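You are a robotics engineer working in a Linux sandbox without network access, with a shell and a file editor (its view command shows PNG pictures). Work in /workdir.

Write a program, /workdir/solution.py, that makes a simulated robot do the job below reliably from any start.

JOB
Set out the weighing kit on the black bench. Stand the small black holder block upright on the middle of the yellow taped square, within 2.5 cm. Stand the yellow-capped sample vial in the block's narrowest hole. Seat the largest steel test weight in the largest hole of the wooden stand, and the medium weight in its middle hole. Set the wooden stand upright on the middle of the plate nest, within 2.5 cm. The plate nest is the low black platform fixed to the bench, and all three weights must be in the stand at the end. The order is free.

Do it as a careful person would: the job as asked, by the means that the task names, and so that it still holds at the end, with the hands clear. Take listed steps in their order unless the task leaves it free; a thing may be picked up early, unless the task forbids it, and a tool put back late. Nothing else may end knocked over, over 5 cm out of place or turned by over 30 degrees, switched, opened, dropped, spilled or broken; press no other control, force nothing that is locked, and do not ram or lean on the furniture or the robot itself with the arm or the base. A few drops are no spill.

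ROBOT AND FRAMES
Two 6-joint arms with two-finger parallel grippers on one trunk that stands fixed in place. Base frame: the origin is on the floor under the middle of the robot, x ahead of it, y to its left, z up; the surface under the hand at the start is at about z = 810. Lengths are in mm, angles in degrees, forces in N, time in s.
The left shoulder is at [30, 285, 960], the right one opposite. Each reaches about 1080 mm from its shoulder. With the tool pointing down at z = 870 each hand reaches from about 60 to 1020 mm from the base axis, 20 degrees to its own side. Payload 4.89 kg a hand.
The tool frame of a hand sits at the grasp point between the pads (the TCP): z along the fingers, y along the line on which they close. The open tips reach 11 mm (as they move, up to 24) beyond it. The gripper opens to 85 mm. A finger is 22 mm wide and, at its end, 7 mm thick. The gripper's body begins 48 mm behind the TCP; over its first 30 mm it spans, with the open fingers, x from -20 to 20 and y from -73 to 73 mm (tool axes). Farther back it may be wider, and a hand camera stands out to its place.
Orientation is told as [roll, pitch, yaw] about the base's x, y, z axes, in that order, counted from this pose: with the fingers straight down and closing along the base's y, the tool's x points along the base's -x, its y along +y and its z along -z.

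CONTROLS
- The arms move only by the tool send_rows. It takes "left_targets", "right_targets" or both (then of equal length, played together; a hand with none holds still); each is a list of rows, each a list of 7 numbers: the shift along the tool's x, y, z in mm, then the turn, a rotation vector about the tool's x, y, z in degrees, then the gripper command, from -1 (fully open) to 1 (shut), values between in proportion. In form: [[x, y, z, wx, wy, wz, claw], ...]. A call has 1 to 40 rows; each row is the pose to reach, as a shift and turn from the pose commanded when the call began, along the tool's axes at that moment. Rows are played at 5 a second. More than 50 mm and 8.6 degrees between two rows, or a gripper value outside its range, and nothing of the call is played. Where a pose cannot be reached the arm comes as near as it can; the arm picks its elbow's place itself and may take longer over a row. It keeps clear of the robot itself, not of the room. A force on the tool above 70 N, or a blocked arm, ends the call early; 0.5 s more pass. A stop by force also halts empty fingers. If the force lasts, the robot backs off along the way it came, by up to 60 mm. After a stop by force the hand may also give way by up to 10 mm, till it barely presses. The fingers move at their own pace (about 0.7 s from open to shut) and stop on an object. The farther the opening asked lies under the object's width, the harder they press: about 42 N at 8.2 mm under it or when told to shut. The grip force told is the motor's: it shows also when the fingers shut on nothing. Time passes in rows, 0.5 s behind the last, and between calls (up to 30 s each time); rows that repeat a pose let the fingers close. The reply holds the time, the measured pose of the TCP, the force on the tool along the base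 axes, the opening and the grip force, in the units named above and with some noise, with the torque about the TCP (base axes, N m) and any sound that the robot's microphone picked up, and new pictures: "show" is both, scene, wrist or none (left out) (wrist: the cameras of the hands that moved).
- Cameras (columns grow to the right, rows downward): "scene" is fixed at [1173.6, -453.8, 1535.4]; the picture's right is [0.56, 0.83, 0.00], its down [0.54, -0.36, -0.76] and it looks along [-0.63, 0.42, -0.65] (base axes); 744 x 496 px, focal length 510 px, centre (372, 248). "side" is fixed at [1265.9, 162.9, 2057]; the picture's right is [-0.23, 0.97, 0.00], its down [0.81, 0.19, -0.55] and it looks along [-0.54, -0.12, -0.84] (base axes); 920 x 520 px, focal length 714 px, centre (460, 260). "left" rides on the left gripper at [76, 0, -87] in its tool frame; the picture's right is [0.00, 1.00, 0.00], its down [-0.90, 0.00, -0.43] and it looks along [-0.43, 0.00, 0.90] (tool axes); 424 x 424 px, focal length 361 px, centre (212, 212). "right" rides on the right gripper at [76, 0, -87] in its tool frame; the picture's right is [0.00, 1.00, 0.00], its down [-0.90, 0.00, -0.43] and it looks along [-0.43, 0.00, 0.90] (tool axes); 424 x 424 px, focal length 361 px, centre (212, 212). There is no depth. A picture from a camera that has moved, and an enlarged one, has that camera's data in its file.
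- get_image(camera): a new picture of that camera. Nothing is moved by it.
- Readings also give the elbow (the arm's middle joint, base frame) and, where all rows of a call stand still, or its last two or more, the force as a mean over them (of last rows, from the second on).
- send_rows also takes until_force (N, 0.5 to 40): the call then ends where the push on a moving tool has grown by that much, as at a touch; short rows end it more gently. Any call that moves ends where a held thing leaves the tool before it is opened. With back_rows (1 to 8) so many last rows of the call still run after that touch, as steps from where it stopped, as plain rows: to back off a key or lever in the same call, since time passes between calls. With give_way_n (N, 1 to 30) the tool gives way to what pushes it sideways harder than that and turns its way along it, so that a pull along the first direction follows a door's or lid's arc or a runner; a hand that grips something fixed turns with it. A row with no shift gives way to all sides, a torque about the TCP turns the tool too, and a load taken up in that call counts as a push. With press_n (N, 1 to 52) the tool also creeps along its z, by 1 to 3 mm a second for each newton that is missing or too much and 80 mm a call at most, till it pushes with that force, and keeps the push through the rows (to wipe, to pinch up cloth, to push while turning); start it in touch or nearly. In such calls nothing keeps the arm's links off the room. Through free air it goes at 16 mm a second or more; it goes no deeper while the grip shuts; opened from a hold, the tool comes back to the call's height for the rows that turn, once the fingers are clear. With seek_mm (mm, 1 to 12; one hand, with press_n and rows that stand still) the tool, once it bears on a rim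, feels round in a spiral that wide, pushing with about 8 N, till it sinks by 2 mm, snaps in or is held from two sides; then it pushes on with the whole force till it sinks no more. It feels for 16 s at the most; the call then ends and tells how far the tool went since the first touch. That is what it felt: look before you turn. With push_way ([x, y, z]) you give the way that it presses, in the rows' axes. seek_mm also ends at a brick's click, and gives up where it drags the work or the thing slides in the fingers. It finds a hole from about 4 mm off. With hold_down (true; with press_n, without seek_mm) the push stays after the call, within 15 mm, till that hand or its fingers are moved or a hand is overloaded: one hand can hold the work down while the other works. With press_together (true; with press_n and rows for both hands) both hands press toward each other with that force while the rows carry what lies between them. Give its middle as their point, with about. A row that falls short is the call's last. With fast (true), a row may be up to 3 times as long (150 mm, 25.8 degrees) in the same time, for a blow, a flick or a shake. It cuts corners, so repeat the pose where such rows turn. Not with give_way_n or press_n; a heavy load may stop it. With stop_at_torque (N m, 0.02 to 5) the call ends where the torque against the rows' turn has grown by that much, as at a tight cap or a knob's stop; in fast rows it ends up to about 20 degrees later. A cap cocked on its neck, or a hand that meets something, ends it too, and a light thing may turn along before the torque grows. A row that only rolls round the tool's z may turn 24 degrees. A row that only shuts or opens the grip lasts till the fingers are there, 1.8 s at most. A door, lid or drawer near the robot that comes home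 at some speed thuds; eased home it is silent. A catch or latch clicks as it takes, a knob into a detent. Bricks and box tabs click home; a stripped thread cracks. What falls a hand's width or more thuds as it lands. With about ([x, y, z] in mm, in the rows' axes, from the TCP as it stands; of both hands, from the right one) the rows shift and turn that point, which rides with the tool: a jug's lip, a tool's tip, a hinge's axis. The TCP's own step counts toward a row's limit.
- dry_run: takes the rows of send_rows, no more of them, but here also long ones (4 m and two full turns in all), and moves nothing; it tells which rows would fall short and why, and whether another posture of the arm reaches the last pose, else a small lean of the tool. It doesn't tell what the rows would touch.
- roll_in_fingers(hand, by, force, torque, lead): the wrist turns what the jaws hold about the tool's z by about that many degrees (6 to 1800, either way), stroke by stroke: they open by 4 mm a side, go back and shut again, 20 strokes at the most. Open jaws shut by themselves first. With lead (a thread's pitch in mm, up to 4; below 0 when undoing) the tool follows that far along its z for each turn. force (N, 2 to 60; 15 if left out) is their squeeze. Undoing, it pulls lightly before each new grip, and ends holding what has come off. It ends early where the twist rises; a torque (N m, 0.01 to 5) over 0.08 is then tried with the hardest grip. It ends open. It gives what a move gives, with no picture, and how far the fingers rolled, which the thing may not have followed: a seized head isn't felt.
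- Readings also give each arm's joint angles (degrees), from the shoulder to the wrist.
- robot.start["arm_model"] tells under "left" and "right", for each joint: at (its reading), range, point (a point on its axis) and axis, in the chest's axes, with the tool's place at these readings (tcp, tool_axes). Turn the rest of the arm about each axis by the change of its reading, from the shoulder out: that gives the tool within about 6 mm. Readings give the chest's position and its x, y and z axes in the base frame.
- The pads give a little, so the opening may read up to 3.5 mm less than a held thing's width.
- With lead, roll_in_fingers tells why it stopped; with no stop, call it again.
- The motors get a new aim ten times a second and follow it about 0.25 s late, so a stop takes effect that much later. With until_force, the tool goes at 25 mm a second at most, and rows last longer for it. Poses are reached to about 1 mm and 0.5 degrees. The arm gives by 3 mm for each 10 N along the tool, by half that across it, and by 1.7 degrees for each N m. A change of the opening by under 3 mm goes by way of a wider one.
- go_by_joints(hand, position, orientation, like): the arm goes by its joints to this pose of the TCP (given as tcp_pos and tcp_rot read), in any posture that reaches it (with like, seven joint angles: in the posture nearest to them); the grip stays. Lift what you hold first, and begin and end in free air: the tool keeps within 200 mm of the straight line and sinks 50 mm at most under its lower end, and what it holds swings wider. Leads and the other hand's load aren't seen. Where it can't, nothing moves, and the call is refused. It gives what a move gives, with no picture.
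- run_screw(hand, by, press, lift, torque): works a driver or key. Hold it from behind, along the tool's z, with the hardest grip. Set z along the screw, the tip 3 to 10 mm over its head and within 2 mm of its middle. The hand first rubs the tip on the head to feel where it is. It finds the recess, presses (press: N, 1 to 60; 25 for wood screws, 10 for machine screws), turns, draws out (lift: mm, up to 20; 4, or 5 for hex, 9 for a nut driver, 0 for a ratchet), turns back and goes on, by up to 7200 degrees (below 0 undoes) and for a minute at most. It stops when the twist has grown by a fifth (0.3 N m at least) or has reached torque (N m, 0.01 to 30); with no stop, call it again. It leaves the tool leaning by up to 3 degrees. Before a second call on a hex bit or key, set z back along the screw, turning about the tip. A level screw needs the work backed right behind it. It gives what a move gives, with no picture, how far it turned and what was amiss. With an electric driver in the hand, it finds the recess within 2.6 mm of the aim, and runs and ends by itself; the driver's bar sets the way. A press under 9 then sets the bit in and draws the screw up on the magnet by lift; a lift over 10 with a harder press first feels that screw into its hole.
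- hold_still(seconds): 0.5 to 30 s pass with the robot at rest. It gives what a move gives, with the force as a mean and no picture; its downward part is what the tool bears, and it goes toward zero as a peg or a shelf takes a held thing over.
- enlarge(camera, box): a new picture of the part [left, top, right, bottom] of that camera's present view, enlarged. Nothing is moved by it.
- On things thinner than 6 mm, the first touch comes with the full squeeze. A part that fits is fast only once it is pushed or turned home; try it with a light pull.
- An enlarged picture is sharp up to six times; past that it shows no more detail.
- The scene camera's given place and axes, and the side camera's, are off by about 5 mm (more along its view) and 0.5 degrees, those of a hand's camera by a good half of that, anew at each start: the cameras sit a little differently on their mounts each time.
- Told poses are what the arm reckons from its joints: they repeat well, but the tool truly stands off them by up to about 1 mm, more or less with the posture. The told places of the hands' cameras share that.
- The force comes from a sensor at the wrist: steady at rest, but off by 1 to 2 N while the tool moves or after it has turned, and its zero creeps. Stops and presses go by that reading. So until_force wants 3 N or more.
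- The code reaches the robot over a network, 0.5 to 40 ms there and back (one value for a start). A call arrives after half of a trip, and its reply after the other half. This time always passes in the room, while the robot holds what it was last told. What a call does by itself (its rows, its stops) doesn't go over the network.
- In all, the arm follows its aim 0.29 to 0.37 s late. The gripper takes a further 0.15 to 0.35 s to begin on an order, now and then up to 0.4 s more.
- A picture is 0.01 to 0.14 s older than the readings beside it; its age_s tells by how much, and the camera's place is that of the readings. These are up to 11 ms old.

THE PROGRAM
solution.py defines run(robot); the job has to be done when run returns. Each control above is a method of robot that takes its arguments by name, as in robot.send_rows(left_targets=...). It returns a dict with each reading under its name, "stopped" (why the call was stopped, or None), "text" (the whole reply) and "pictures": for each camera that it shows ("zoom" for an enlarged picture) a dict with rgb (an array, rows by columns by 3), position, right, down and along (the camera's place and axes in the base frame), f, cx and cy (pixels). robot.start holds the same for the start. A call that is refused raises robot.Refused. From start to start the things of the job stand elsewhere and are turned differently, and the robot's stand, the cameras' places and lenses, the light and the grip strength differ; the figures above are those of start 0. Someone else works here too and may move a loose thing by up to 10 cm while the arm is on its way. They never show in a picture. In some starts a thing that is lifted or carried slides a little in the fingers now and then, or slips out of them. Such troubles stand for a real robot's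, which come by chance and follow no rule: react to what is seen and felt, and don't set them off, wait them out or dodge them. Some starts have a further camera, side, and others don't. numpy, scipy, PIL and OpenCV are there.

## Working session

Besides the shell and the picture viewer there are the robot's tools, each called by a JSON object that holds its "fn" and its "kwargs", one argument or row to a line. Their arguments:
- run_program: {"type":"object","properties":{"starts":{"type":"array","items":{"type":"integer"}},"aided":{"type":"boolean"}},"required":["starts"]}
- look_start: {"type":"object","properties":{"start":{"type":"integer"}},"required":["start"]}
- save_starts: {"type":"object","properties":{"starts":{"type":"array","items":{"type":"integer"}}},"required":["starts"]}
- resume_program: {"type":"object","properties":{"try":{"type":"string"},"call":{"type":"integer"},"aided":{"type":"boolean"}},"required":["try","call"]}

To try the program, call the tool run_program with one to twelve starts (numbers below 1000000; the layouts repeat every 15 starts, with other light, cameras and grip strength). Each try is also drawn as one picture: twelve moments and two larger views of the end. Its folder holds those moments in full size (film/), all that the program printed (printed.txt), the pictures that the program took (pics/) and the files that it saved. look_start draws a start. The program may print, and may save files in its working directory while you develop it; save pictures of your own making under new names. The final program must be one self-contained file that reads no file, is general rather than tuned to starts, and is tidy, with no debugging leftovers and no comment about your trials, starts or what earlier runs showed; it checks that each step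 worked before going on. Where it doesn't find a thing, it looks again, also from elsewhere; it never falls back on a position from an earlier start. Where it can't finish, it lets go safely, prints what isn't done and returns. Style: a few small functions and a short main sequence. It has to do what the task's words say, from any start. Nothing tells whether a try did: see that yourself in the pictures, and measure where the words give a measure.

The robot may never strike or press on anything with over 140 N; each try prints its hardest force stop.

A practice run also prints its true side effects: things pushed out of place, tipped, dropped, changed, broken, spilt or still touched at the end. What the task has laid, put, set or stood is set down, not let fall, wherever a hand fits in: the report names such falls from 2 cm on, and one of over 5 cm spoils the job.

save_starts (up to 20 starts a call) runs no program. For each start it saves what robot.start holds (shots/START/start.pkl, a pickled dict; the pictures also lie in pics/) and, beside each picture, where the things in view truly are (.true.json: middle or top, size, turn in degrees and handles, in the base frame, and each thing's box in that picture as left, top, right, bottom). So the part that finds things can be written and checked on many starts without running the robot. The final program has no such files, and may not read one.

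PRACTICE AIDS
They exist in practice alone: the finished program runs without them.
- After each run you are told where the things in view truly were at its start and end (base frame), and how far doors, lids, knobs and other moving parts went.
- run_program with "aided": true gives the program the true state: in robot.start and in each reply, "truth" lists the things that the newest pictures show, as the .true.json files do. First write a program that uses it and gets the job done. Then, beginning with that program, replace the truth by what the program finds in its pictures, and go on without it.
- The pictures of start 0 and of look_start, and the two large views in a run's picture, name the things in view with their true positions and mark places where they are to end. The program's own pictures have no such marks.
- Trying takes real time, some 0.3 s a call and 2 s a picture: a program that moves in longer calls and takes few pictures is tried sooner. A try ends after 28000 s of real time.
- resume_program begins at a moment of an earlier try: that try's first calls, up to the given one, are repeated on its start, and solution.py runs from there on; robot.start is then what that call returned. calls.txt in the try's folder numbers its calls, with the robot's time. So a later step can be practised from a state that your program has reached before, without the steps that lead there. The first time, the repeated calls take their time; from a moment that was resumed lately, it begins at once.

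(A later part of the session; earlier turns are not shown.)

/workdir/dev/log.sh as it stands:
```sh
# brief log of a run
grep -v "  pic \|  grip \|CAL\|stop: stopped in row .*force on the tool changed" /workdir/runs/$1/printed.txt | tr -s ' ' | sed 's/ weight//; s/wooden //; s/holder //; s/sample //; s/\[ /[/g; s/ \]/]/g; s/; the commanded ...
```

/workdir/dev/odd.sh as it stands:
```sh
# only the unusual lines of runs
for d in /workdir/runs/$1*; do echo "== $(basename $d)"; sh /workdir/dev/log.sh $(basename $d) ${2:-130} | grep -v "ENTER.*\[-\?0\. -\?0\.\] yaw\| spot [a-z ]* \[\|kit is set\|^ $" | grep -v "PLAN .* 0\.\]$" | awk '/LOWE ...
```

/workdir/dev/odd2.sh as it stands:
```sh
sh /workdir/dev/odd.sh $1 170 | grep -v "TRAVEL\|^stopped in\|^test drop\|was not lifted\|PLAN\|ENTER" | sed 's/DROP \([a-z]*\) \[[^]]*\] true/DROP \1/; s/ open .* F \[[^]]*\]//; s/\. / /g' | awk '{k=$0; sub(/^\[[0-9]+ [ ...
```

{"fn": "run_program", "kwargs": {
  "starts": [108,109,111,36,37,38,39,40,41,42,43,44],
  "aided": true
}}

```text
start 108: the program ran to its end; ended at 338 s after 239 calls; force stops 0; side effects: none; picture: runs/024_start108/film.png
truly, at the start (base frame, mm): vial holder block middle [787.0, -50.0, 836.0], turned -167.0 degrees; yellow taped square top [492.0, 40.0, 810.0], turned -90.0 degrees; sample vial middle [452.0, -78.0, 833.0], turned -65.0 degrees; holder block narrow hole top [802.0, -60.0, 835.0], turned -167.0 degrees; hundred gram test weight middle [317.0, -164.0, 829.0], turned -162.0 degrees; 100 gram hole of the stand top [279.0, 19.0, 816.0], turned -90.0 degrees; fifty gram test weight middle [258.0, 205.0, 825.0], turned -62.0 degrees; 50 gram hole of the stand top [279.0, -16.0, 816.0], turned -90.0 degrees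; test weight stand middle [279.0, -13.0, 818.0], turned -90.0 degrees; plate nest top [735.0, 203.0, 839.0], turned -90.0 degrees; glass vial middle [851.0, 213.0, 962.0], turned -60.0 degrees; front clamp jaw middle [830.0, 213.0, 925.0], slid to -1.1 (shut -1.0, open 3.0); rear clamp jaw middle [873.0, 213.0, 925.0], slid to -1.1 (shut -1.0, open 3.0); vial clamp module middle [858.0, 213.0, 875.0], turned -90.0 degrees; emergency stop middle [731.0, 515.0, 899.0], slid to 0.0 (shut 0.0, open 6.0); sample vial middle [451.0, 370.0, 836.0], turned -71.0 degrees
truly, at the end (base frame, mm): vial holder block middle [493.0, 40.0, 836.0], turned -136.0 degrees; yellow taped square top [492.0, 40.0, 810.0], turned -90.0 degrees; sample vial middle [511.0, 39.0, 858.0], turned -63.0 degrees; holder block narrow hole top [512.0, 39.0, 835.0], turned -136.0 degrees; hundred gram test weight middle [735.0, 235.0, 864.0], turned -77.0 degrees; 100 gram hole of the stand top [735.0, 235.0, 845.0], turned -91.0 degrees; fifty gram test weight middle [734.0, 201.0, 860.0], turned 27.0 degrees; 50 gram hole of the stand top [734.0, 200.0, 845.0], turned -91.0 degrees; test weight stand middle [734.0, 203.0, 847.0], turned -91.0 degrees; plate nest top [735.0, 203.0, 839.0], turned -90.0 degrees
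truly, parts that move: front clamp jaw slides from -1 (shut) to 3 (open) mm: -1.1 at the start, -1.1 to -1.1 on the way, -1.1 at the end; rear clamp jaw slides from -1 (shut) to 3 (open) mm: -1.1 at the start, -1.1 to -1.1 on the way, -1.1 at the end; emergency stop slides from 0 (shut) to 6 (open) mm: 0 at the start, 0 to 0 on the way, 0 at the end

start 109: the program ran to its end; ended at 724 s after 462 calls; force stops 0; side effects: none; picture: runs/024_start109/film.png
truly, at the start (base frame, mm): vial holder block middle [944.0, -114.0, 836.0], turned 139.0 degrees; yellow taped square top [492.0, 90.0, 810.0], turned -90.0 degrees; sample vial middle [448.0, -286.0, 833.0], turned -127.0 degrees; holder block narrow hole top [944.0, -133.0, 835.0], turned 139.0 degrees; hundred gram test weight middle [372.0, -2.0, 829.0], turned -79.0 degrees; 100 gram hole of the stand top [314.0, 117.0, 816.0], turned -90.0 degrees; fifty gram test weight middle [228.0, 175.0, 825.0], turned -32.0 degrees; 50 gram hole of the stand top [314.0, 82.0, 816.0], turned -90.0 degrees; test weight stand middle [314.0, 85.0, 818.0], turned -90.0 degrees; plate nest top [735.0, 253.0, 839.0], turned -90.0 degrees; microplate lid middle [412.0, 240.0, 823.0], turned -90.0 degrees; sample vial middle [455.0, 420.0, 836.0], turned -71.0 degrees; microplate middle [412.0, 240.0, 817.0], turned -90.0 degrees; vial rack middle [425.0, 410.0, 824.0], turned -90.0 degrees; sample vial middle [455.0, 460.0, 836.0], turned -102.0 degrees; sample vial middle [395.0, 460.0, 836.0], turned -104.0 degrees
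truly, at the end (base frame, mm): vial holder block middle [492.0, 90.0, 836.0], turned 135.0 degrees; yellow taped square top [492.0, 90.0, 810.0], turned -90.0 degrees; sample vial middle [492.0, 71.0, 858.0], turned -124.0 degrees; holder block narrow hole top [492.0, 71.0, 835.0], turned 135.0 degrees; hundred gram test weight middle [736.0, 282.0, 864.0], turned 4.0 degrees; 100 gram hole of the stand top [735.0, 283.0, 845.0], turned -91.0 degrees; fifty gram test weight middle [735.0, 247.0, 860.0], turned 30.0 degrees; 50 gram hole of the stand top [735.0, 248.0, 845.0], turned -91.0 degrees; test weight stand middle [735.0, 251.0, 847.0], turned -91.0 degrees; plate nest top [735.0, 253.0, 839.0], turned -90.0 degrees
truly, parts that move: front clamp jaw slides from -1 (shut) to 3 (open) mm: -1.1 at the start, -1.1 to -1.1 on the way, -1.1 at the end; rear clamp jaw slides from -1 (shut) to 3 (open) mm: -1.1 at the start, -1.1 to -1.1 on the way, -1.1 at the end; emergency stop slides from 0 (shut) to 6 (open) mm: 0 at the start, 0 to 0 on the way, 0 at the end; balance calibrate key slides from 0 (shut) to 2 (open) mm: -0 at the start, -0 to -0 on the way, -0 at the end; balance tare key slides from 0 (shut) to 2 (open) mm: -0 at the start, -0 to -0 on the way, -0 at the end

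start 111: the program ran to its end; ended at 310 s after 216 calls; force stops 0; side effects: none; picture: runs/024_start111/film.png
truly, at the start (base frame, mm): vial holder block middle [890.0, 58.0, 836.0], turned -5.0 degrees; yellow taped square top [492.0, 40.0, 810.0], turned -90.0 degrees; sample vial middle [446.0, -12.0, 833.0], turned 93.0 degrees; holder block narrow hole top [879.0, 72.0, 835.0], turned -5.0 degrees; hundred gram test weight middle [363.0, -173.0, 829.0], turned 95.0 degrees; 100 gram hole of the stand top [318.0, 18.0, 816.0], turned -90.0 degrees; fifty gram test weight middle [295.0, 173.0, 825.0], turned 134.0 degrees; 50 gram hole of the stand top [318.0, -17.0, 816.0], turned -90.0 degrees; test weight stand middle [318.0, -14.0, 818.0], turned -90.0 degrees; plate nest top [735.0, 203.0, 839.0], turned -90.0 degrees; glass vial middle [851.0, 213.0, 962.0], turned -60.0 degrees; front clamp jaw middle [830.0, 213.0, 925.0], slid to -1.1 (shut -1.0, open 3.0); sample vial middle [485.0, 370.0, 836.0], turned -71.0 degrees; rear clamp jaw middle [873.0, 213.0, 925.0], slid to -1.1 (shut -1.0, open 3.0); microplate lid middle [442.0, 190.0, 823.0], turned -90.0 degrees; microplate middle [442.0, 190.0, 817.0], turned -90.0 degrees
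truly, at the end (base frame, mm): vial holder block middle [493.0, 41.0, 836.0], turned -15.0 degrees; yellow taped square top [492.0, 40.0, 810.0], turned -90.0 degrees; sample vial middle [484.0, 58.0, 858.0], turned 98.0 degrees; holder block narrow hole top [484.0, 57.0, 835.0], turned -15.0 degrees; hundred gram test weight middle [735.0, 234.0, 864.0], turned -175.0 degrees; 100 gram hole of the stand top [734.0, 235.0, 845.0], turned -90.0 degrees; fifty gram test weight middle [734.0, 200.0, 860.0], turned 102.0 degrees; 50 gram hole of the stand top [734.0, 200.0, 845.0], turned -90.0 degrees; test weight stand middle [734.0, 203.0, 847.0], turned -90.0 degrees; plate nest top [735.0, 203.0, 839.0], turned -90.0 degrees
truly, parts that move: front clamp jaw slides from -1 (shut) to 3 (open) mm: -1.1 at the start, -1.1 to -1.1 on the way, -1.1 at the end; rear clamp jaw slides from -1 (shut) to 3 (open) mm: -1.1 at the start, -1.1 to -1.1 on the way, -1.1 at the end; emergency stop slides from 0 (shut) to 6 (open) mm: 0 at the start, 0 to 0 on the way, 0 at the end

start 36: the program ran to its end; ended at 375 s after 282 calls; force stops 0; side effects: none; picture: runs/024_start36/film.png
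truly, at the start (base frame, mm): vial holder block middle [890.0, 58.0, 836.0], turned -5.0 degrees; yellow taped square top [492.0, 40.0, 810.0], turned -90.0 degrees; sample vial middle [446.0, -12.0, 833.0], turned 93.0 degrees; holder block narrow hole top [879.0, 72.0, 835.0], turned -5.0 degrees; hundred gram test weight middle [363.0, -173.0, 829.0], turned 95.0 degrees; 100 gram hole of the stand top [318.0, 18.0, 816.0], turned -90.0 degrees; fifty gram test weight middle [295.0, 173.0, 825.0], turned 134.0 degrees; 50 gram hole of the stand top [318.0, -17.0, 816.0], turned -90.0 degrees; test weight stand middle [318.0, -14.0, 818.0], turned -90.0 degrees; plate nest top [735.0, 203.0, 839.0], turned -90.0 degrees; emergency stop middle [731.0, 515.0, 899.0], slid to 0.0 (shut 0.0, open 6.0); clamp valve middle [655.0, 518.0, 862.0], turned to 0.0 degrees (shut 0.0, open 90.0); sample vial middle [485.0, 410.0, 836.0], turned -102.0 degrees; sample vial middle [485.0, 370.0, 836.0], turned -71.0 degrees; air pump switch middle [655.0, 578.0, 862.0], turned to 0.0 degrees (shut 0.0, open 90.0); vial rack middle [455.0, 360.0, 824.0], turned -90.0 degrees
truly, at the end (base frame, mm): vial holder block middle [493.0, 39.0, 836.0], turned -14.0 degrees; yellow taped square top [492.0, 40.0, 810.0], turned -90.0 degrees; sample vial middle [484.0, 55.0, 858.0], turned 95.0 degrees; holder block narrow hole top [485.0, 55.0, 835.0], turned -14.0 degrees; hundred gram test weight middle [738.0, 234.0, 864.0], turned 13.0 degrees; 100 gram hole of the stand top [738.0, 235.0, 845.0], turned -91.0 degrees; fifty gram test weight middle [737.0, 201.0, 860.0], turned 10.0 degrees; 50 gram hole of the stand top [737.0, 200.0, 845.0], turned -91.0 degrees; test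 weight stand middle [737.0, 203.0, 847.0], turned -91.0 degrees; plate nest top [735.0, 203.0, 839.0], turned -90.0 degrees
truly, parts that move: emergency stop slides from 0 (shut) to 6 (open) mm: 0 at the start, 0 to 0 on the way, 0 at the end; clamp valve turns from 0 (shut) to 90 (open) degrees: 0 at the start, 0 to 0 on the way, 0 at the end; air pump switch turns from 0 (shut) to 90 (open) degrees: 0 at the start, 0 to 0 on the way, 0 at the end; front clamp jaw slides from -1 (shut) to 3 (open) mm: -1.1 at the start, -1.1 to -1.1 on the way, -1.1 at the end; rear clamp jaw slides from -1 (shut) to 3 (open) mm: -1.1 at the start, -1.1 to -1.1 on the way, -1.1 at the end

start 37: the program ran to its end; ended at 385 s after 285 calls; force stops 0; side effects: none; picture: runs/024_start37/film.png
truly, at the start (base frame, mm): vial holder block middle [1089.0, -440.0, 836.0], turned -92.0 degrees; yellow taped square top [492.0, -310.0, 810.0], turned -90.0 degrees; sample vial middle [608.0, -535.0, 833.0], turned -121.0 degrees; holder block narrow hole top [1103.0, -428.0, 835.0], turned -92.0 degrees; hundred gram test weight middle [444.0, -451.0, 829.0], turned 160.0 degrees; 100 gram hole of the stand top [281.0, -302.0, 816.0], turned -90.0 degrees; fifty gram test weight middle [266.0, -171.0, 825.0], turned -160.0 degrees; 50 gram hole of the stand top [281.0, -337.0, 816.0], turned -90.0 degrees; test weight stand middle [281.0, -334.0, 818.0], turned -90.0 degrees; plate nest top [734.0, -146.0, 839.0], turned -90.0 degrees; sample vial middle [448.0, 20.0, 836.0], turned -71.0 degrees; sample vial middle [448.0, 60.0, 836.0], turned -102.0 degrees; vial rack middle [418.0, 10.0, 824.0], turned -90.0 degrees; sample vial middle [388.0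, 60.0, 836.0], turned -104.0 degrees; microplate lid middle [405.0, -160.0, 823.0], turned -90.0 degrees; microplate middle [405.0, -160.0, 817.0], turned -90.0 degrees
truly, at the end (base frame, mm): vial holder block middle [495.0, -311.0, 836.0], turned -119.0 degrees; yellow taped square top [492.0, -310.0, 810.0], turned -90.0 degrees; sample vial middle [512.0, -306.0, 858.0], turned -121.0 degrees; holder block narrow hole top [513.0, -306.0, 835.0], turned -119.0 degrees; hundred gram test weight middle [737.0, -116.0, 864.0], turned 70.0 degrees; 100 gram hole of the stand top [737.0, -115.0, 845.0], turned -90.0 degrees; fifty gram test weight middle [738.0, -151.0, 860.0], turned -70.0 degrees; 50 gram hole of the stand top [737.0, -150.0, 845.0], turned -90.0 degrees; test weight stand middle [737.0, -147.0, 847.0], turned -90.0 degrees; plate nest top [734.0, -146.0, 839.0], turned -90.0 degrees
truly, parts that move: front clamp jaw slides from -1 (shut) to 3 (open) mm: -1.1 at the start, -1.1 to -1.1 on the way, -1.1 at the end; rear clamp jaw slides from -1 (shut) to 3 (open) mm: -1.1 at the start, -1.1 to -1.1 on the way, -1.1 at the end; emergency stop slides from 0 (shut) to 6 (open) mm: 0 at the start, 0 to 0 on the way, 0 at the end; clamp valve turns from 0 (shut) to 90 (open) degrees: 0 at the start, 0 to 0 on the way, 0 at the end; balance calibrate key slides from 0 (shut) to 2 (open) mm: -0 at the start, -0 to -0 on the way, -0 at the end; balance tare key slides from 0 (shut) to 2 (open) mm: -0 at the start, -0 to -0 on the way, -0 at the end

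start 38: the program ran to its end; ended at 318 s after 224 calls; force stops 0; side effects: none; picture: runs/024_start38/film.png
truly, at the start (base frame, mm): vial holder block middle [943.0, -58.0, 836.0], turned 139.0 degrees; yellow taped square top [492.0, -60.0, 810.0], turned -90.0 degrees; sample vial middle [426.0, -86.0, 833.0], turned 88.0 degrees; holder block narrow hole top [944.0, -77.0, 835.0], turned 139.0 degrees; hundred gram test weight middle [340.0, -229.0, 829.0], turned 93.0 degrees; 100 gram hole of the stand top [212.0, -15.0, 816.0], turned -90.0 degrees; fifty gram test weight middle [210.0, 53.0, 825.0], turned -90.0 degrees; 50 gram hole of the stand top [212.0, -50.0, 816.0], turned -90.0 degrees; test weight stand middle [212.0, -47.0, 818.0], turned -90.0 degrees; plate nest top [735.0, 103.0, 839.0], turned -90.0 degrees; sample vial middle [505.0, 270.0, 836.0], turned -71.0 degrees; microplate lid middle [462.0, 90.0, 823.0], turned -90.0 degrees; glass vial middle [851.0, 113.0, 962.0], turned -60.0 degrees; front clamp jaw middle [830.0, 113.0, 925.0], slid to -1.1 (shut -1.0, open 3.0); vial rack middle [475.0, 260.0, 824.0], turned -90.0 degrees; sample vial middle [505.0, 310.0, 836.0], turned -102.0 degrees
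truly, at the end (base frame, mm): vial holder block middle [493.0, -60.0, 836.0], turned 150.0 degrees; yellow taped square top [492.0, -60.0, 810.0], turned -90.0 degrees; sample vial middle [497.0, -78.0, 858.0], turned 87.0 degrees; holder block narrow hole top [497.0, -78.0, 835.0], turned 150.0 degrees; hundred gram test weight middle [736.0, 134.0, 864.0], turned -177.0 degrees; 100 gram hole of the stand top [736.0, 133.0, 845.0], turned -90.0 degrees; fifty gram test weight middle [737.0, 98.0, 860.0], turned -1.0 degrees; 50 gram hole of the stand top [736.0, 98.0, 845.0], turned -90.0 degrees; test weight stand middle [736.0, 101.0, 847.0], turned -90.0 degrees; plate nest top [735.0, 103.0, 839.0], turned -90.0 degrees
truly, parts that move: front clamp jaw slides from -1 (shut) to 3 (open) mm: -1.1 at the start, -1.1 to -1.1 on the way, -1.1 at the end; rear clamp jaw slides from -1 (shut) to 3 (open) mm: -1.1 at the start, -1.1 to -1.1 on the way, -1.1 at the end; emergency stop slides from 0 (shut) to 6 (open) mm: 0 at the start, 0 to 0 on the way, 0 at the end

start 39: the program ran to its end; ended at 413 s after 286 calls; force stops 0; side effects: none; picture: runs/024_start39/film.png
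truly, at the start (base frame, mm): vial holder block middle [900.0, -156.0, 836.0], turned 11.0 degrees; yellow taped square top [492.0, -10.0, 810.0], turned -90.0 degrees; sample vial middle [623.0, -288.0, 833.0], turned -132.0 degrees; holder block narrow hole top [885.0, -145.0, 835.0], turned 11.0 degrees; hundred gram test weight middle [473.0, -110.0, 829.0], turned 95.0 degrees; 100 gram hole of the stand top [357.0, 25.0, 816.0], turned -90.0 degrees; fifty gram test weight middle [379.0, 199.0, 825.0], turned -115.0 degrees; 50 gram hole of the stand top [357.0, -10.0, 816.0], turned -90.0 degrees; test weight stand middle [357.0, -7.0, 818.0], turned -90.0 degrees; plate nest top [735.0, 153.0, 839.0], turned -90.0 degrees; sample vial middle [506.0, 320.0, 836.0], turned -71.0 degrees; microplate lid middle [463.0, 140.0, 823.0], turned -90.0 degrees; vial rack middle [476.0, 310.0, 824.0], turned -90.0 degrees; microplate middle [463.0, 140.0, 817.0], turned -90.0 degrees; sample vial middle [506.0, 360.0, 836.0], turned -102.0 degrees; sample vial middle [446.0, 360.0, 836.0], turned -104.0 degrees
truly, at the end (base frame, mm): vial holder block middle [489.0, -13.0, 836.0], turned 27.0 degrees; yellow taped square top [492.0, -10.0, 810.0], turned -90.0 degrees; sample vial middle [472.0, -7.0, 858.0], turned -137.0 degrees; holder block narrow hole top [472.0, -7.0, 835.0], turned 27.0 degrees; hundred gram test weight middle [736.0, 184.0, 864.0], turned 6.0 degrees; 100 gram hole of the stand top [736.0, 185.0, 845.0], turned -89.0 degrees; fifty gram test weight middle [736.0, 150.0, 860.0], turned -24.0 degrees; 50 gram hole of the stand top [736.0, 150.0, 845.0], turned -89.0 degrees; test weight stand middle [736.0, 153.0, 847.0], turned -89.0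 degrees; plate nest top [735.0, 153.0, 839.0], turned -90.0 degrees
truly, parts that move: front clamp jaw slides from -1 (shut) to 3 (open) mm: -1.1 at the start, -1.1 to -1.1 on the way, -1.1 at the end; rear clamp jaw slides from -1 (shut) to 3 (open) mm: -1.1 at the start, -1.1 to -1.1 on the way, -1.1 at the end; emergency stop slides from 0 (shut) to 6 (open) mm: 0 at the start, 0 to 0 on the way, 0 at the end; balance calibrate key slides from 0 (shut) to 2 (open) mm: -0 at the start, -0 to -0 on the way, -0 at the end; balance tare key slides from 0 (shut) to 2 (open) mm: -0 at the start, -0 to -0 on the way, -0 at the end

start 40: the program ran to its end; ended at 315 s after 228 calls; force stops 0; side effects: none; picture: runs/024_start40/film.png
truly, at the start (base frame, mm): vial holder block middle [777.0, -94.0, 836.0], turned -124.0 degrees; yellow taped square top [492.0, -10.0, 810.0], turned -90.0 degrees; sample vial middle [383.0, -202.0, 833.0], turned 130.0 degrees; holder block narrow hole top [795.0, -91.0, 835.0], turned -124.0 degrees; hundred gram test weight middle [329.0, -183.0, 829.0], turned -166.0 degrees; 100 gram hole of the stand top [285.0, 67.0, 816.0], turned -90.0 degrees; fifty gram test weight middle [240.0, 158.0, 825.0], turned 0.0 degrees; 50 gram hole of the stand top [285.0, 32.0, 816.0], turned -90.0 degrees; test weight stand middle [285.0, 35.0, 818.0], turned -90.0 degrees; plate nest top [735.0, 153.0, 839.0], turned -90.0 degrees; sample vial middle [464.0, 320.0, 836.0], turned -71.0 degrees; vial rack middle [434.0, 310.0, 824.0], turned -90.0 degrees; sample vial middle [464.0, 360.0, 836.0], turned -102.0 degrees; microplate lid middle [421.0, 140.0, 823.0], turned -90.0 degrees; microplate middle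 [421.0, 140.0, 817.0], turned -90.0 degrees; sample vial middle [404.0, 360.0, 836.0], turned -104.0 degrees
truly, at the end (base frame, mm): vial holder block middle [493.0, -10.0, 836.0], turned -135.0 degrees; yellow taped square top [492.0, -10.0, 810.0], turned -90.0 degrees; sample vial middle [511.0, -10.0, 858.0], turned 129.0 degrees; holder block narrow hole top [511.0, -11.0, 835.0], turned -135.0 degrees; hundred gram test weight middle [738.0, 186.0, 864.0], turned -77.0 degrees; 100 gram hole of the stand top [737.0, 185.0, 845.0], turned -91.0 degrees; fifty gram test weight middle [736.0, 150.0, 860.0], turned -45.0 degrees; 50 gram hole of the stand top [737.0, 150.0, 845.0], turned -91.0 degrees; test weight stand middle [737.0, 153.0, 847.0], turned -91.0 degrees; plate nest top [735.0, 153.0, 839.0], turned -90.0 degrees
truly, parts that move: front clamp jaw slides from -1 (shut) to 3 (open) mm: -1.1 at the start, -1.1 to -1.1 on the way, -1.1 at the end; rear clamp jaw slides from -1 (shut) to 3 (open) mm: -1.1 at the start, -1.1 to -1.1 on the way, -1.1 at the end; emergency stop slides from 0 (shut) to 6 (open) mm: 0 at the start, 0 to 0 on the way, 0 at the end

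start 41: the program ran to its end; ended at 292 s after 222 calls; force stops 0; side effects: none; picture: runs/024_start41/film.png
truly, at the start (base frame, mm): vial holder block middle [885.0, -48.0, 836.0], turned -92.0 degrees; yellow taped square top [492.0, 40.0, 810.0], turned -90.0 degrees; sample vial middle [366.0, 95.0, 833.0], turned 23.0 degrees; holder block narrow hole top [899.0, -36.0, 835.0], turned -92.0 degrees; hundred gram test weight middle [468.0, -36.0, 829.0], turned -4.0 degrees; 100 gram hole of the stand top [251.0, 104.0, 816.0], turned -90.0 degrees; fifty gram test weight middle [272.0, 196.0, 825.0], turned -172.0 degrees; 50 gram hole of the stand top [251.0, 69.0, 816.0], turned -90.0 degrees; test weight stand middle [251.0, 72.0, 818.0], turned -90.0 degrees; plate nest top [734.0, 204.0, 839.0], turned -90.0 degrees; emergency stop middle [731.0, 515.0, 899.0], slid to 0.0 (shut 0.0, open 6.0); clamp valve middle [655.0, 518.0, 862.0], turned to 0.0 degrees (shut 0.0, open 90.0); glass vial middle [851.0, 213.0, 962.0], turned -60.0 degrees; front clamp jaw middle [830.0, 213.0, 925.0], slid to -1.1 (shut -1.0, open 3.0); sample vial middle [459.0, 370.0, 836.0], turned -71.0 degrees; sample vial middle [459.0, 410.0, 836.0], turned -102.0 degrees
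truly, at the end (base frame, mm): vial holder block middle [492.0, 39.0, 836.0], turned -135.0 degrees; yellow taped square top [492.0, 40.0, 810.0], turned -90.0 degrees; sample vial middle [510.0, 38.0, 858.0], turned 24.0 degrees; holder block narrow hole top [510.0, 38.0, 835.0], turned -135.0 degrees; hundred gram test weight middle [737.0, 234.0, 864.0], turned 10.0 degrees; 100 gram hole of the stand top [736.0, 235.0, 845.0], turned -91.0 degrees; fifty gram test weight middle [736.0, 200.0, 860.0], turned -143.0 degrees; 50 gram hole of the stand top [736.0, 200.0, 845.0], turned -91.0 degrees; test weight stand middle [736.0, 203.0, 847.0], turned -91.0 degrees; plate nest top [734.0, 204.0, 839.0], turned -90.0 degrees
truly, parts that move: emergency stop slides from 0 (shut) to 6 (open) mm: 0 at the start, 0 to 0 on the way, 0 at the end; clamp valve turns from 0 (shut) to 90 (open) degrees: 0 at the start, 0 to 0 on the way, 0 at the end; front clamp jaw slides from -1 (shut) to 3 (open) mm: -1.1 at the start, -1.1 to -1.1 on the way, -1.1 at the end; rear clamp jaw slides from -1 (shut) to 3 (open) mm: -1.1 at the start, -1.1 to -1.1 on the way, -1.1 at the end

start 42: the program ran to its end; ended at 358 s after 250 calls; force stops 0; side effects: none; picture: runs/024_start42/film.png
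truly, at the start (base frame, mm): vial holder block middle [901.0, -91.0, 836.0], turned -84.0 degrees; yellow taped square top [492.0, -60.0, 810.0], turned -90.0 degrees; sample vial middle [217.0, -226.0, 833.0], turned -24.0 degrees; holder block narrow hole top [913.0, -77.0, 835.0], turned -84.0 degrees; hundred gram test weight middle [422.0, -217.0, 829.0], turned 71.0 degrees; 100 gram hole of the stand top [228.0, -70.0, 816.0], turned -90.0 degrees; fifty gram test weight middle [240.0, -21.0, 825.0], turned -25.0 degrees; 50 gram hole of the stand top [228.0, -105.0, 816.0], turned -90.0 degrees; test weight stand middle [228.0, -102.0, 818.0], turned -90.0 degrees; plate nest top [735.0, 103.0, 839.0], turned -90.0 degrees; sample vial middle [475.0, 270.0, 836.0], turned -71.0 degrees; microplate lid middle [432.0, 90.0, 823.0], turned -90.0 degrees; vial rack middle [445.0, 260.0, 824.0], turned -90.0 degrees; sample vial middle [475.0, 310.0, 836.0], turned -102.0 degrees; microplate middle [432.0, 90.0, 817.0], turned -90.0 degrees; sample vial middle [415.0, 310.0, 836.0], turned -104.0 degrees
truly, at the end (base frame, mm): vial holder block middle [492.0, -60.0, 836.0], turned -134.0 degrees; yellow taped square top [492.0, -60.0, 810.0], turned -90.0 degrees; sample vial middle [510.0, -60.0, 858.0], turned -24.0 degrees; holder block narrow hole top [510.0, -60.0, 835.0], turned -134.0 degrees; hundred gram test weight middle [737.0, 136.0, 864.0], turned -19.0 degrees; 100 gram hole of the stand top [738.0, 135.0, 845.0], turned -90.0 degrees; fifty gram test weight middle [738.0, 100.0, 860.0], turned -10.0 degrees; 50 gram hole of the stand top [738.0, 100.0, 845.0], turned -90.0 degrees; test weight stand middle [738.0, 103.0, 847.0], turned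 -90.0 degrees; plate nest top [735.0, 103.0, 839.0], turned -90.0 degrees
truly, parts that move: front clamp jaw slides from -1 (shut) to 3 (open) mm: -1.1 at the start, -1.1 to -1.1 on the way, -1.1 at the end; rear clamp jaw slides from -1 (shut) to 3 (open) mm: -1.1 at the start, -1.1 to -1.1 on the way, -1.1 at the end; emergency stop slides from 0 (shut) to 6 (open) mm: 0 at the start, 0 to 0 on the way, 0 at the end

start 43: the program ran to its end; ended at 557 s after 340 calls; force stops 0; side effects: none; picture: runs/024_start43/film.png
truly, at the start (base frame, mm): vial holder block middle [774.0, -102.0, 836.0], turned 114.0 degrees; yellow taped square top [492.0, -10.0, 810.0], turned -90.0 degrees; sample vial middle [603.0, -110.0, 833.0], turned -19.0 degrees; holder block narrow hole top [767.0, -119.0, 835.0], turned 114.0 degrees; hundred gram test weight middle [287.0, -32.0, 829.0], turned 162.0 degrees; 100 gram hole of the stand top [226.0, 87.0, 816.0], turned -90.0 degrees; fifty gram test weight middle [253.0, 190.0, 825.0], turned 62.0 degrees; 50 gram hole of the stand top [226.0, 52.0, 816.0], turned -90.0 degrees; test weight stand middle [226.0, 55.0, 818.0], turned -90.0 degrees; plate nest top [734.0, 154.0, 839.0], turned -90.0 degrees; emergency stop middle [731.0, 465.0, 899.0], slid to 0.0 (shut 0.0, open 6.0); clamp valve middle [655.0, 468.0, 862.0], turned to 0.0 degrees (shut 0.0, open 90.0); air pump switch middle [655.0, 528.0, 862.0], turned to 0.0 degrees (shut 0.0, open 90.0); sample vial middle [482.0, 360.0, 836.0], turned -102.0 degrees; sample vial middle [482.0, 320.0, 836.0], turned -71.0 degrees; front clamp jaw middle [830.0, 163.0, 925.0], slid to -1.1 (shut -1.0, open 3.0)
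truly, at the end (base frame, mm): vial holder block middle [493.0, -11.0, 836.0], turned 135.0 degrees; yellow taped square top [492.0, -10.0, 810.0], turned -90.0 degrees; sample vial middle [493.0, -30.0, 858.0], turned -17.0 degrees; holder block narrow hole top [493.0, -30.0, 835.0], turned 135.0 degrees; hundred gram test weight middle [737.0, 185.0, 864.0], turned -65.0 degrees; 100 gram hole of the stand top [737.0, 184.0, 845.0], turned -90.0 degrees; fifty gram test weight middle [737.0, 149.0, 860.0], turned -28.0 degrees; 50 gram hole of the stand top [737.0, 149.0, 845.0], turned -90.0 degrees; test weight stand middle [737.0, 152.0, 847.0], turned -90.0 degrees; plate nest top [734.0, 154.0, 839.0], turned -90.0 degrees
truly, parts that move: emergency stop slides from 0 (shut) to 6 (open) mm: 0 at the start, 0 to 0 on the way, 0 at the end; clamp valve turns from 0 (shut) to 90 (open) degrees: 0 at the start, 0 to 0 on the way, 0 at the end; air pump switch turns from 0 (shut) to 90 (open) degrees: 0 at the start, 0 to 0 on the way, 0 at the end; front clamp jaw slides from -1 (shut) to 3 (open) mm: -1.1 at the start, -1.1 to -1.1 on the way, -1.1 at the end; rear clamp jaw slides from -1 (shut) to 3 (open) mm: -1.1 at the start, -1.1 to -1.1 on the way, -1.1 at the end

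start 44: the program ran to its end; ended at 350 s after 244 calls; force stops 0; side effects: none; picture: runs/024_start44/film.png
truly, at the start (base frame, mm): vial holder block middle [944.0, -38.0, 836.0], turned 82.0 degrees; yellow taped square top [492.0, -10.0, 810.0], turned -90.0 degrees; sample vial middle [584.0, -301.0, 833.0], turned -152.0 degrees; holder block narrow hole top [929.0, -49.0, 835.0], turned 82.0 degrees; hundred gram test weight middle [370.0, -180.0, 829.0], turned -163.0 degrees; 100 gram hole of the stand top [351.0, -10.0, 816.0], turned -90.0 degrees; fifty gram test weight middle [227.0, 155.0, 825.0], turned 125.0 degrees; 50 gram hole of the stand top [351.0, -45.0, 816.0], turned -90.0 degrees; test weight stand middle [351.0, -42.0, 818.0], turned -90.0 degrees; plate nest top [735.0, 153.0, 839.0], turned -90.0 degrees; emergency stop middle [731.0, 465.0, 899.0], slid to 0.0 (shut 0.0, open 6.0); glass vial middle [851.0, 163.0, 962.0], turned -60.0 degrees; front clamp jaw middle [830.0, 163.0, 925.0], slid to -1.1 (shut -1.0, open 3.0); clamp valve middle [655.0, 468.0, 862.0], turned to 0.0 degrees (shut 0.0, open 90.0); rear clamp jaw middle [873.0, 163.0, 925.0], slid to -1.1 (shut -1.0, open 3.0); air pump switch middle [655.0, 528.0, 862.0], turned to 0.0 degrees (shut 0.0, open 90.0)
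truly, at the end (base frame, mm): vial holder block middle [493.0, -11.0, 836.0], turned 60.0 degrees; yellow taped square top [492.0, -10.0, 810.0], turned -90.0 degrees; sample vial middle [476.0, -15.0, 858.0], turned -150.0 degrees; holder block narrow hole top [475.0, -15.0, 835.0], turned 60.0 degrees; hundred gram test weight middle [736.0, 184.0, 864.0], turned 116.0 degrees; 100 gram hole of the stand top [736.0, 183.0, 845.0], turned -90.0 degrees; fifty gram test weight middle [736.0, 148.0, 860.0], turned 35.0 degrees; 50 gram hole of the stand top [736.0, 148.0, 845.0], turned -90.0 degrees; test weight stand middle [736.0, 151.0, 847.0], turned -90.0 degrees; plate nest top [735.0, 153.0, 839.0], turned -90.0 degrees
truly, parts that move: emergency stop slides from 0 (shut) to 6 (open) mm: 0 at the start, 0 to 0 on the way, 0 at the end; front clamp jaw slides from -1 (shut) to 3 (open) mm: -1.1 at the start, -1.1 to -1.1 on the way, -1.1 at the end; clamp valve turns from 0 (shut) to 90 (open) degrees: 0 at the start, 0 to 0 on the way, 0 at the end; rear clamp jaw slides from -1 (shut) to 3 (open) mm: -1.1 at the start, -1.1 to -1.1 on the way, -1.1 at the end; air pump switch turns from 0 (shut) to 90 (open) degrees: 0 at the start, 0 to 0 on the way, 0 at the end
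```

```bash
cd /workdir; rm -rf runs/*/pics; sh dev/odd2.sh 024
```

```text
== 024_start108
== 024_start109
[116 173s] stop: stopped in row 10 (left hand): the held thing left the tool
[151 239s] stop: stopped in row 9 (left hand): the held thing left the tool
[165 259s] stop: stopped in row 10 (left hand): the held thing left the tool
[279 469s] stop: stopped in row 8 (left hand): the held thing left the tool
[394 659s] spot medium NO true [223 171 810 -60 0.]
[416 699s] LOWERED medium off [0.2 -0 2.7] true [735 247 845 30 0.]
== 024_start111
[134 204s] LOWERED stand off [0.7 0.5 3.9] true [734 203 839 -90 0.]
== 024_start36
[67 95s] spot largest NO true [432 -204 810 98 0.]
[90 130s] LOWERED largest off [-0.2 0.2 4.6] true [318 18 816 10 0.]
[112 165s] stop: stopped in row 11 (left hand): the held thing left the tool
[120 170s] spot medium NO true [302 95 810 97 0.]
[165 233s] stop: stopped in row 11 (left hand): the held thing left the tool
[221 304s] LOWERED block off [0.3 0.3 9.] true [493 39 810 -14 0.]
== 024_start37
[133 178s] LOWERED medium off [0.8 1.3 -0.4] true [282 -338 816 -70 0.]
the fingers did not get hold of the block
[253 365s] LOWERED vial off [1.1 1.3 -0.1] true [513 -306 835 -120 0.]
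== 024_start38
== 024_start39
[113 169s] LOWERED largest off [1.6 0.5 -0.1] true [358 24 816 5 0.]
[254 392s] LOWERED vial off [-1.6 -0.8 0.9] true [473 -7 836 -137 1.]
== 024_start40
== 024_start41
== 024_start42
[143 203s] LOWERED stand off [0.4 0.1 5.4] true [738 103 839 -90 0.]
[164 247s] stop: stopped in row 1 (left hand): the held thing left the tool
the block slipped out
== 024_start43
[75 111s] stop: stopped in row 8 (right hand): the held thing left the tool
[91 148s] stop: stopped in row 7 (right hand): the held thing left the tool
[108 183s] stop: stopped in row 15 (right hand): the held thing left the tool
[124 222s] stop: stopped in row 10 (left hand): the held thing left the tool
the fingers did not get hold of the largest
[147 265s] spot largest NO true [271 -90 807 -47 90.]
== 024_start44
[77 105s] spot largest NO true [448 -213 810 -156 0.]
```

```bash
cd /workdir; sh dev/log.sh 024_start109 150 | sed -n 12,110p
```

```text
[76 107s] PLAN largest left [367.6 16.2 847.4 0. 0.] [0. 0. 37.4 0. 0.]
[80 119s] spot largest [368.4 16.5 810. 0. 0.] true [368. 16. 810. -85. 0.]
[89 136s] spot stand [313.8 84.8 810. 269.8 0.] true [314. 85. 810. -90. 0.]
[94 145s] ENTER largest left [0. 0.] yaw [89.8 0.] base yaw 270
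[96 148s] LOWERED largest off [0.2 0. -0.6] open 22.1 21.7 F [0.4 -0.1 -0.2] true [314. 117. 816. 5. 0.]
[101 154s] spot stand [313.7 85.2 810. 269.8 0.] true [314. 85. 810. -90. 0.]
[103 154s] spot largest [314.1 117.2 816. -90.2 0.] true [314. 117. 816. 5. 0.]
[107 156s] spot medium [228.1 175.3 810. 0. 0.] true [228. 175. 810. -32. 0.]
[107 156s] PLAN medium left [228.1 175.3 846.5 0. 0.] [0. 0. 36.5 0. 0.]
[110 161s] spot medium [228. 175.3 810. 0. 0.] true [228. 175. 810. -32. 0.]
[116 173s] stop: stopped in row 10 (left hand): the held thing left the tool
the medium was not lifted
[123 178s] spot medium [227.3 173.8 819. 260.8 90.] true [225. 159. 807. -8. 90.]
[123 178s] PLAN medium left [222.9 147.2 838.4 80.8 -35.] [27. -0. 19.4 180. -35.]
[126 188s] spot medium [227.1 174.3 819. 260.7 90.] true [225. 159. 807. -8. 90.]
[137 217s] LOWERED medium off [-0.2 0.2 -1.1] open 17.9 16.8 F [0.7 -0.5 0.4] true [228. 176. 810. -51. 0.]
[142 222s] spot medium [227.6 175.7 810. 0. 0.] true [228. 176. 810. -51. 0.]
[142 222s] PLAN medium left [227.6 175.7 846.5 0. 0.] [0. 0. 36.5 0. 0.]
[145 227s] spot medium [227.9 176.1 810. 0. 0.] true [228. 176. 810. -51. 0.]
[151 239s] stop: stopped in row 9 (left hand): the held thing left the tool
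the medium was not lifted
[156 244s] spot medium [225.9 183.5 810. 0. 0.] true [226. 183. 810. -54. 0.]
[156 244s] PLAN medium left [225.9 183.5 846.5 0. 0.] [0. 0. 36.5 0. 0.]
[159 247s] spot medium [226.1 183.7 810. 0. 0.] true [226. 183. 810. -54. 0.]
[165 259s] stop: stopped in row 10 (left hand): the held thing left the tool
the medium was not lifted
[172 264s] spot medium [223.6 194.3 819. 104.5 90.] true [219. 209. 807. 15. 90.]
[172 264s] PLAN medium left [219.8 208.8 835.8 14.5 0.] [15. 0. 16.8 270. 0.]
[175 272s] spot medium [223.3 194.3 819. 105. 90.] true [219. 209. 807. 15. 90.]
[186 297s] LOWERED medium off [0.2 -0.3 0.2] open 29.6 21.7 F [-0.4 -0.5 1.1] true [226. 184. 807. -30. 90.]
[194 302s] spot medium [221.8 168.9 819. 60. 90.] true [228. 183. 806. -30. 90.]
[194 302s] PLAN medium left [235.3 192.3 838.4 -120. -35.] [27. -0. 19.4 180. -35.]
[197 311s] spot medium [220.4 169.5 819. 58.9 90.] true [228. 183. 806. -30. 90.]
[208 340s] LOWERED medium off [0.1 0.1 0.4] open 17.6 18.5 F [-0.1 -0.1 0.7] true [226. 184. 810. -68. 0.]
[213 346s] spot medium [226.1 184.1 810. -284.8 0.] true [226. 184. 810. -68. 0.]
[213 346s] PLAN medium left [226.1 184.1 846.5 15.2 0.] [0. 0. 36.5 300. 0.]
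[216 352s] spot medium [226.2 183.9 810. 0. 0.] true [226. 184. 810. -68. 0.]
[216 352s] PLAN medium left [226.2 183.9 846.5 0. 0.] [0. 0. 36.5 0. 0.]
[219 355s] spot medium [226.4 184. 810. 0. 0.] true [226. 184. 810. -68. 0.]
[225 366s] stop: stopped in row 10 (left hand): the held thing left the tool
the medium was not lifted
[230 372s] spot medium [222.9 170.5 810. 0. 0.] true [223. 171. 810. -97. 0.]
[230 372s] PLAN medium left [222.9 170.5 846.5 0. 0.] [0. 0. 36.5 0. 0.]
[233 375s] spot medium [223.4 171.1 810. 0. 0.] true [223. 171. 810. -97. 0.]
the medium was not lifted
[248 393s] spot medium [202.3 78.8 819. 78.2 90.] true [205. 94. 809. 167. 90.]
[248 393s] PLAN medium right [207.8 105.3 838.4 -101.8 -35.] [27. -0. 19.4 180. -35.]
[251 402s] spot medium [201.9 79.1 819. 78.6 90.] true [205. 94. 809. 167. 90.]
[263 437s] LOWERED medium off [-0.2 -0.4 -0.3] open 17.6 18.9 F [0.5 -0.3 0.5] true [223. 171. 810. -98. 1.]
[268 443s] spot medium [222.6 171.7 810. 0. 0.] true [223. 171. 810. -98. 0.]
[268 443s] PLAN medium left [222.6 171.7 846.5 0. 0.] [0. 0. 36.5 0. 0.]
[272 454s] spot medium [223.1 171.4 810. 0. 0.] true [223. 171. 810. -98. 0.]
[279 469s] stop: stopped in row 8 (left hand): the held thing left the tool
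[279 469s] TRAVEL left [266.9 139.1 932.9 43.8 -0.2] [313.8 105.6 946.7 89.8 0.] [31.2 -16.3 0. 135.8 119.7 90.2 75.] []
stopped in row 8 (left hand): the held thing left the tool
[284 474s] spot stand [313.4 84.7 810. 269.7 0.] true [314. 85. 810. -90. 0.]
[286 474s] spot small [313.5 50.9 816. 0. 0.] true [314. 51. 816. -90. 0.]
[288 474s] spot stand [313.4 84.7 810. 269.6 0.] true [314. 85. 810. -90. 0.]
[288 474s] PLAN stand left [313.5 94.7 835.3 89.6 0.] [-10. 0. 25.3 180. 0.]
[291 478s] spot stand [313.8 85. 810. 269.7 0.] true [314. 85. 810. -90. 0.]
[302 501s] LOWERED stand off [0.1 -0.4 0.1] open 41.9 17.7 F [-0.2 0.6 0.4] true [735. 251. 839. -91. 0.]
[307 506s] spot stand [734.6 250. 839. 268.7 0.] true [735. 251. 839. -91. 0.]
[311 510s] spot block [943.4 -113.7 810. 138.8 0.] true [944. -114. 810. 139. 0.]
[311 510s] PLAN block left [934.4 -105.8 853.4 -41.2 -35.] [12. -0. 43.4 180. -35.]
[314 519s] spot block [943.5 -113.7 810. 138. 0.] true [944. -114. 810. 139. 0.]
[325 543s] LOWERED block off [-0.5 0.6 0.5] open 51.2 21.6 F [0.1 0.3 0.1] true [492. 90. 810. 135. 0.]
[330 548s] spot block [492. 90.2 810. -225.4 0.] true [492. 90. 810. 135. 0.]
[334 552s] spot vial [448. -285.7 810. 0. 0.] true [448. -286. 810. -127. 0.]
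[334 552s] PLAN vial right [448. -285.7 861.5 0. 0.] [0. 0. 51.5 0. 0.]
[338 564s] spot vial [447. -286.1 810. 0. 0.] true [448. -286. 810. -127. 0.]
[347 579s] spot block [491.4 90.2 810. -224.6 0.] true [492. 90. 810. 135. 0.]
[352 590s] ENTER vial right [0. 0.] yaw [0.4 0.] base yaw -225
[354 594s] LOWERED vial off [0.4 0.2 1.5] open 14.4 17.9 F [0.6 0.1 1.2] true [492. 71. 835. -124. 0.]
[359 599s] spot block [491.6 90.3 810. -224.9 0.] true [492. 90. 810. 135. 0.]
[361 599s] spot vial [491.5 71.9 835. 0. 0.] true [492. 71. 835. -124. 0.]
[366 610s] spot stand [734.4 250.6 839. 268.6 0.] true [735. 251. 839. -91. 0.]
[368 610s] spot largest [735.6 282.5 845. 0. 0.] true [736. 282. 845. 4. 0.]
[374 615s] spot medium [237.4 160.3 819. 50. 90.] true [247. 172. 806. -41. 90.]
[374 615s] PLAN medium left [254.8 181.1 838.4 -130. -35.] [27. -0. 19.4 180. -35.]
[377 624s] spot medium [236.9 160.9 819. 48.1 90.] true [247. 172. 806. -41. 90.]
[388 654s] LOWERED medium off [-0.4 -0.4 -0.] open 17.9 19.1 F [-0.7 -0.2 0.2] true [223. 171. 810. -60. 0.]
[394 659s] spot medium NO true [223. 171. 810. -60. 0.]
[397 664s] spot medium [223.3 171.4 810. 0. 0.] true [223. 171. 810. -60. 0.]
[397 664s] PLAN medium left [223.3 171.4 846.5 0. 0.] [0. 0. 36.5 0. 0.]
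[400 670s] spot medium [223.1 171.8 810. 0. 0.] true [223. 171. 810. -60. 0.]
[409 686s] spot stand [734.8 250.4 839. 268.8 0.] true [735. 251. 839. -91. 0.]
[414 696s] ENTER medium left [0. 0.] yaw [88.8 0.] base yaw 269
[416 699s] LOWERED medium off [0.2 -0. 2.7] open 17.6 15.0 F [0. 0. 0.8] true [735. 247. 845. 30. 0.]
[421 704s] spot stand [734.7 250.4 839. 268.7 0.] true [735. 251. 839. -91. 0.]
[423 704s] spot medium [734.7 246.6 845. -91.3 0.] true [735. 247. 845. 30. 0.]
[425 704s] spot stand [734.7 250.4 839. 268.7 0.] true [735. 251. 839. -91. 0.]
[427 704s] spot small [734.1 216.7 845. -91.3 0.] true [734. 217. 845. -91. 0.]
[429 704s] spot stand [734.8 250.4 839. 268.7 0.] true [735. 251. 839. -91. 0.]
[433 709s] spot block [492. 90. 810. -225.3 0.] true [492. 90. 810. 135. 0.]
[435 709s] spot block [491.9 89.9 810. 134.6 0.] true [492. 90. 810. 135. 0.]
[437 709s] spot vial [491.5 71.7 835. 134.6 0.] true [492. 71. 835. -124. 0.]
[441 713s] spot stand [734.6 250.4 839. 268.6 0.] true [735. 251. 839. -91. 0.]
[443 713s] spot largest [735.5 282.4 845. 0. 0.] true [736. 282. 845. 4. 0.]
[445 713s] spot stand [734.6 250.4 839. 268.6 0.] true [735. 251. 839. -91. 0.]
```

```bash
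cd /workdir; sh dev/log.sh 024_start43 150 | sed -n 7,62p
```

```text
[64 85s] spot largest [287.1 -31.5 810. 0. 0.] true [287. -32. 810. 162. 0.]
[64 85s] PLAN largest right [287.1 -31.5 847.4 0. 0.] [0. 0. 37.4 0. 0.]
[68 96s] spot largest [287.5 -32.3 810. 0. 0.] true [287. -32. 810. 162. 0.]
[75 111s] stop: stopped in row 8 (right hand): the held thing left the tool
[75 111s] TRAVEL right [259.9 -1.5 931.5 -41.5 0.2] [226.5 34.3 946.7 -89.6 0.] [47.6 1.8 0. 120.8 122.7 89.8 89.1] []
stopped in row 8 (right hand): the held thing left the tool
[81 117s] spot largest [283.5 -28. 821. 301.4 90.] true [293. -44. 806. -148. 90.]
[81 117s] PLAN largest right [297.6 -51. 838.3 121.4 -35.] [27. -0. 17.3 180. -35.]
[84 127s] spot largest [283.2 -28.5 821. 302.6 90.] true [293. -44. 806. -148. 90.]
[91 148s] stop: stopped in row 7 (right hand): the held thing left the tool
[91 148s] TRAVEL right [293.8 -37.4 909.3 110.3 -1.4] [287.5 -15.1 909. 90. 55.] [40.5 1.4 0. 125.4 127.3 88.8 -69.8] []
stopped in row 7 (right hand): the held thing left the tool
[98 154s] spot largest [285.1 -22.9 821. 301.5 90.] true [295. -39. 807. -148. 90.]
[98 154s] PLAN largest right [299.2 -45.8 838.3 121.5 -35.] [27. -0. 17.3 180. -35.]
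[101 162s] spot largest [285.1 -22.8 821. 302.5 90.] true [295. -39. 807. -148. 90.]
[108 183s] stop: stopped in row 15 (right hand): the held thing left the tool
[108 183s] TRAVEL right [287.8 -15.4 909.6 90.2 53.5] [287.5 -15.1 909. 90. 55.] [57.3 31.1 0. 88.8 71.5 116.3 -21.1] []
stopped in row 15 (right hand): the held thing left the tool
[114 189s] spot largest [290.4 -13.1 821. 99.9 90.] true [287. 6. 808. -172. 90.]
[114 189s] PLAN largest left [285.7 13.5 838.3 -80.1 -35.] [27. -0. 17.3 180. -35.]
[117 198s] spot largest [290.3 -13.7 821. 98.4 90.] true [287. 6. 808. -172. 90.]
[124 222s] stop: stopped in row 10 (left hand): the held thing left the tool
the largest was not lifted
[130 228s] spot largest [291.4 -29.6 821. 91.3 90.] true [290. -11. 808. -179. 90.]
[130 228s] PLAN largest right [290.8 -2.6 838.3 -88.7 -35.] [27. -0. 17.3 180. -35.]
[133 238s] spot largest [291.4 -30. 821. 91.7 90.] true [290. -11. 808. -179. 90.]
the fingers did not get hold of the largest
[147 265s] spot largest NO true [271. -90. 807. -47. 90.]
[152 269s] spot largest [258.4 -105.1 821. 43.7 90.] true [271. -90. 807. -47. 90.]
[152 269s] PLAN largest left [277.9 -86.4 838.3 -136.3 -35.] [27. -0. 17.3 180. -35.]
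[155 278s] spot largest [257.8 -104.7 821. 44.4 90.] true [271. -90. 807. -47. 90.]
[167 313s] LOWERED largest off [0.2 0.3 0.4] open 22.0 35.5 F [0.2 -0.4 -0.1] true [287. -32. 810. 9. 0.]
[172 319s] spot largest [286.9 -31.6 810. -239.9 0.] true [287. -32. 810. 9. 0.]
[172 319s] PLAN largest right [286.9 -31.6 847.4 -14.9 0.] [0. 0. 37.4 225. 0.]
[176 331s] spot largest [287.4 -32.6 810. -239.9 0.] true [287. -32. 810. 9. 0.]
[185 346s] spot stand [226.6 54.4 810. 270.3 0.] true [226. 55. 810. -90. 0.]
[190 356s] ENTER largest right [0. 0.] yaw [-89.7 0.] base yaw 270
[192 360s] LOWERED largest off [-0.6 -0.1 -0.3] open 22.0 34.1 F [0. 0.4 0.5] true [226. 87. 816. -65. 0.]
[197 365s] spot stand [226.8 54.7 810. 270.3 0.] true [226. 55. 810. -90. 0.]
[199 365s] spot largest [226.8 86.9 816. 0. 0.] true [226. 87. 816. -65. 0.]
[203 367s] spot medium [253.6 189.2 810. 0. 0.] true [253. 190. 810. 62. 0.]
[203 367s] PLAN medium left [253.6 189.2 846.5 0. 0.] [0. 0. 36.5 0. 0.]
[207 379s] spot medium [253. 190.2 810. 0. 0.] true [253. 190. 810. 62. 0.]
[216 395s] spot stand [226.2 55.5 810. 269.9 0.] true [226. 55. 810. -90. 0.]
[221 405s] ENTER medium left [0. 0.] yaw [-90.1 0.] base yaw 270
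[223 408s] LOWERED medium off [-0. -0.2 -0.7] open 18.0 30.1 F [0.3 -0.3 0.3] true [226. 52. 816. -28. 0.]
[228 414s] spot stand [226.2 55.4 810. 270. 0.] true [226. 55. 810. -90. 0.]
[230 414s] spot medium [226.1 52.2 816. -90. 0.] true [226. 52. 816. -28. 0.]
[232 414s] spot stand [226.2 55.4 810. 270. 0.] true [226. 55. 810. -90. 0.]
[234 414s] spot small [226.4 21.6 816. -90. 0.] true [226. 21. 816. -90. 0.]
[236 414s] spot stand [226.2 55.4 810. 270. 0.] true [226. 55. 810. -90. 0.]
[236 414s] PLAN stand left [226.2 65.4 835.3 -90. 0.] [-10. 0. 25.3 0. 0.]
[239 416s] spot stand [226.2 55.2 810. 269.9 0.] true [226. 55. 810. -90. 0.]
[250 440s] LOWERED stand off [0. -0.3 0.5] open 42.0 35.4 F [-0.1 0.5 -1.8] true [737. 153. 839. -90. 0.]
[255 445s] spot stand [737. 153. 839. -89.9 0.] true [737. 152. 839. -90. 0.]
[259 448s] spot block [774.3 -101.3 810. 113.8 0.] true [774. -102. 810. 114. 0.]
```

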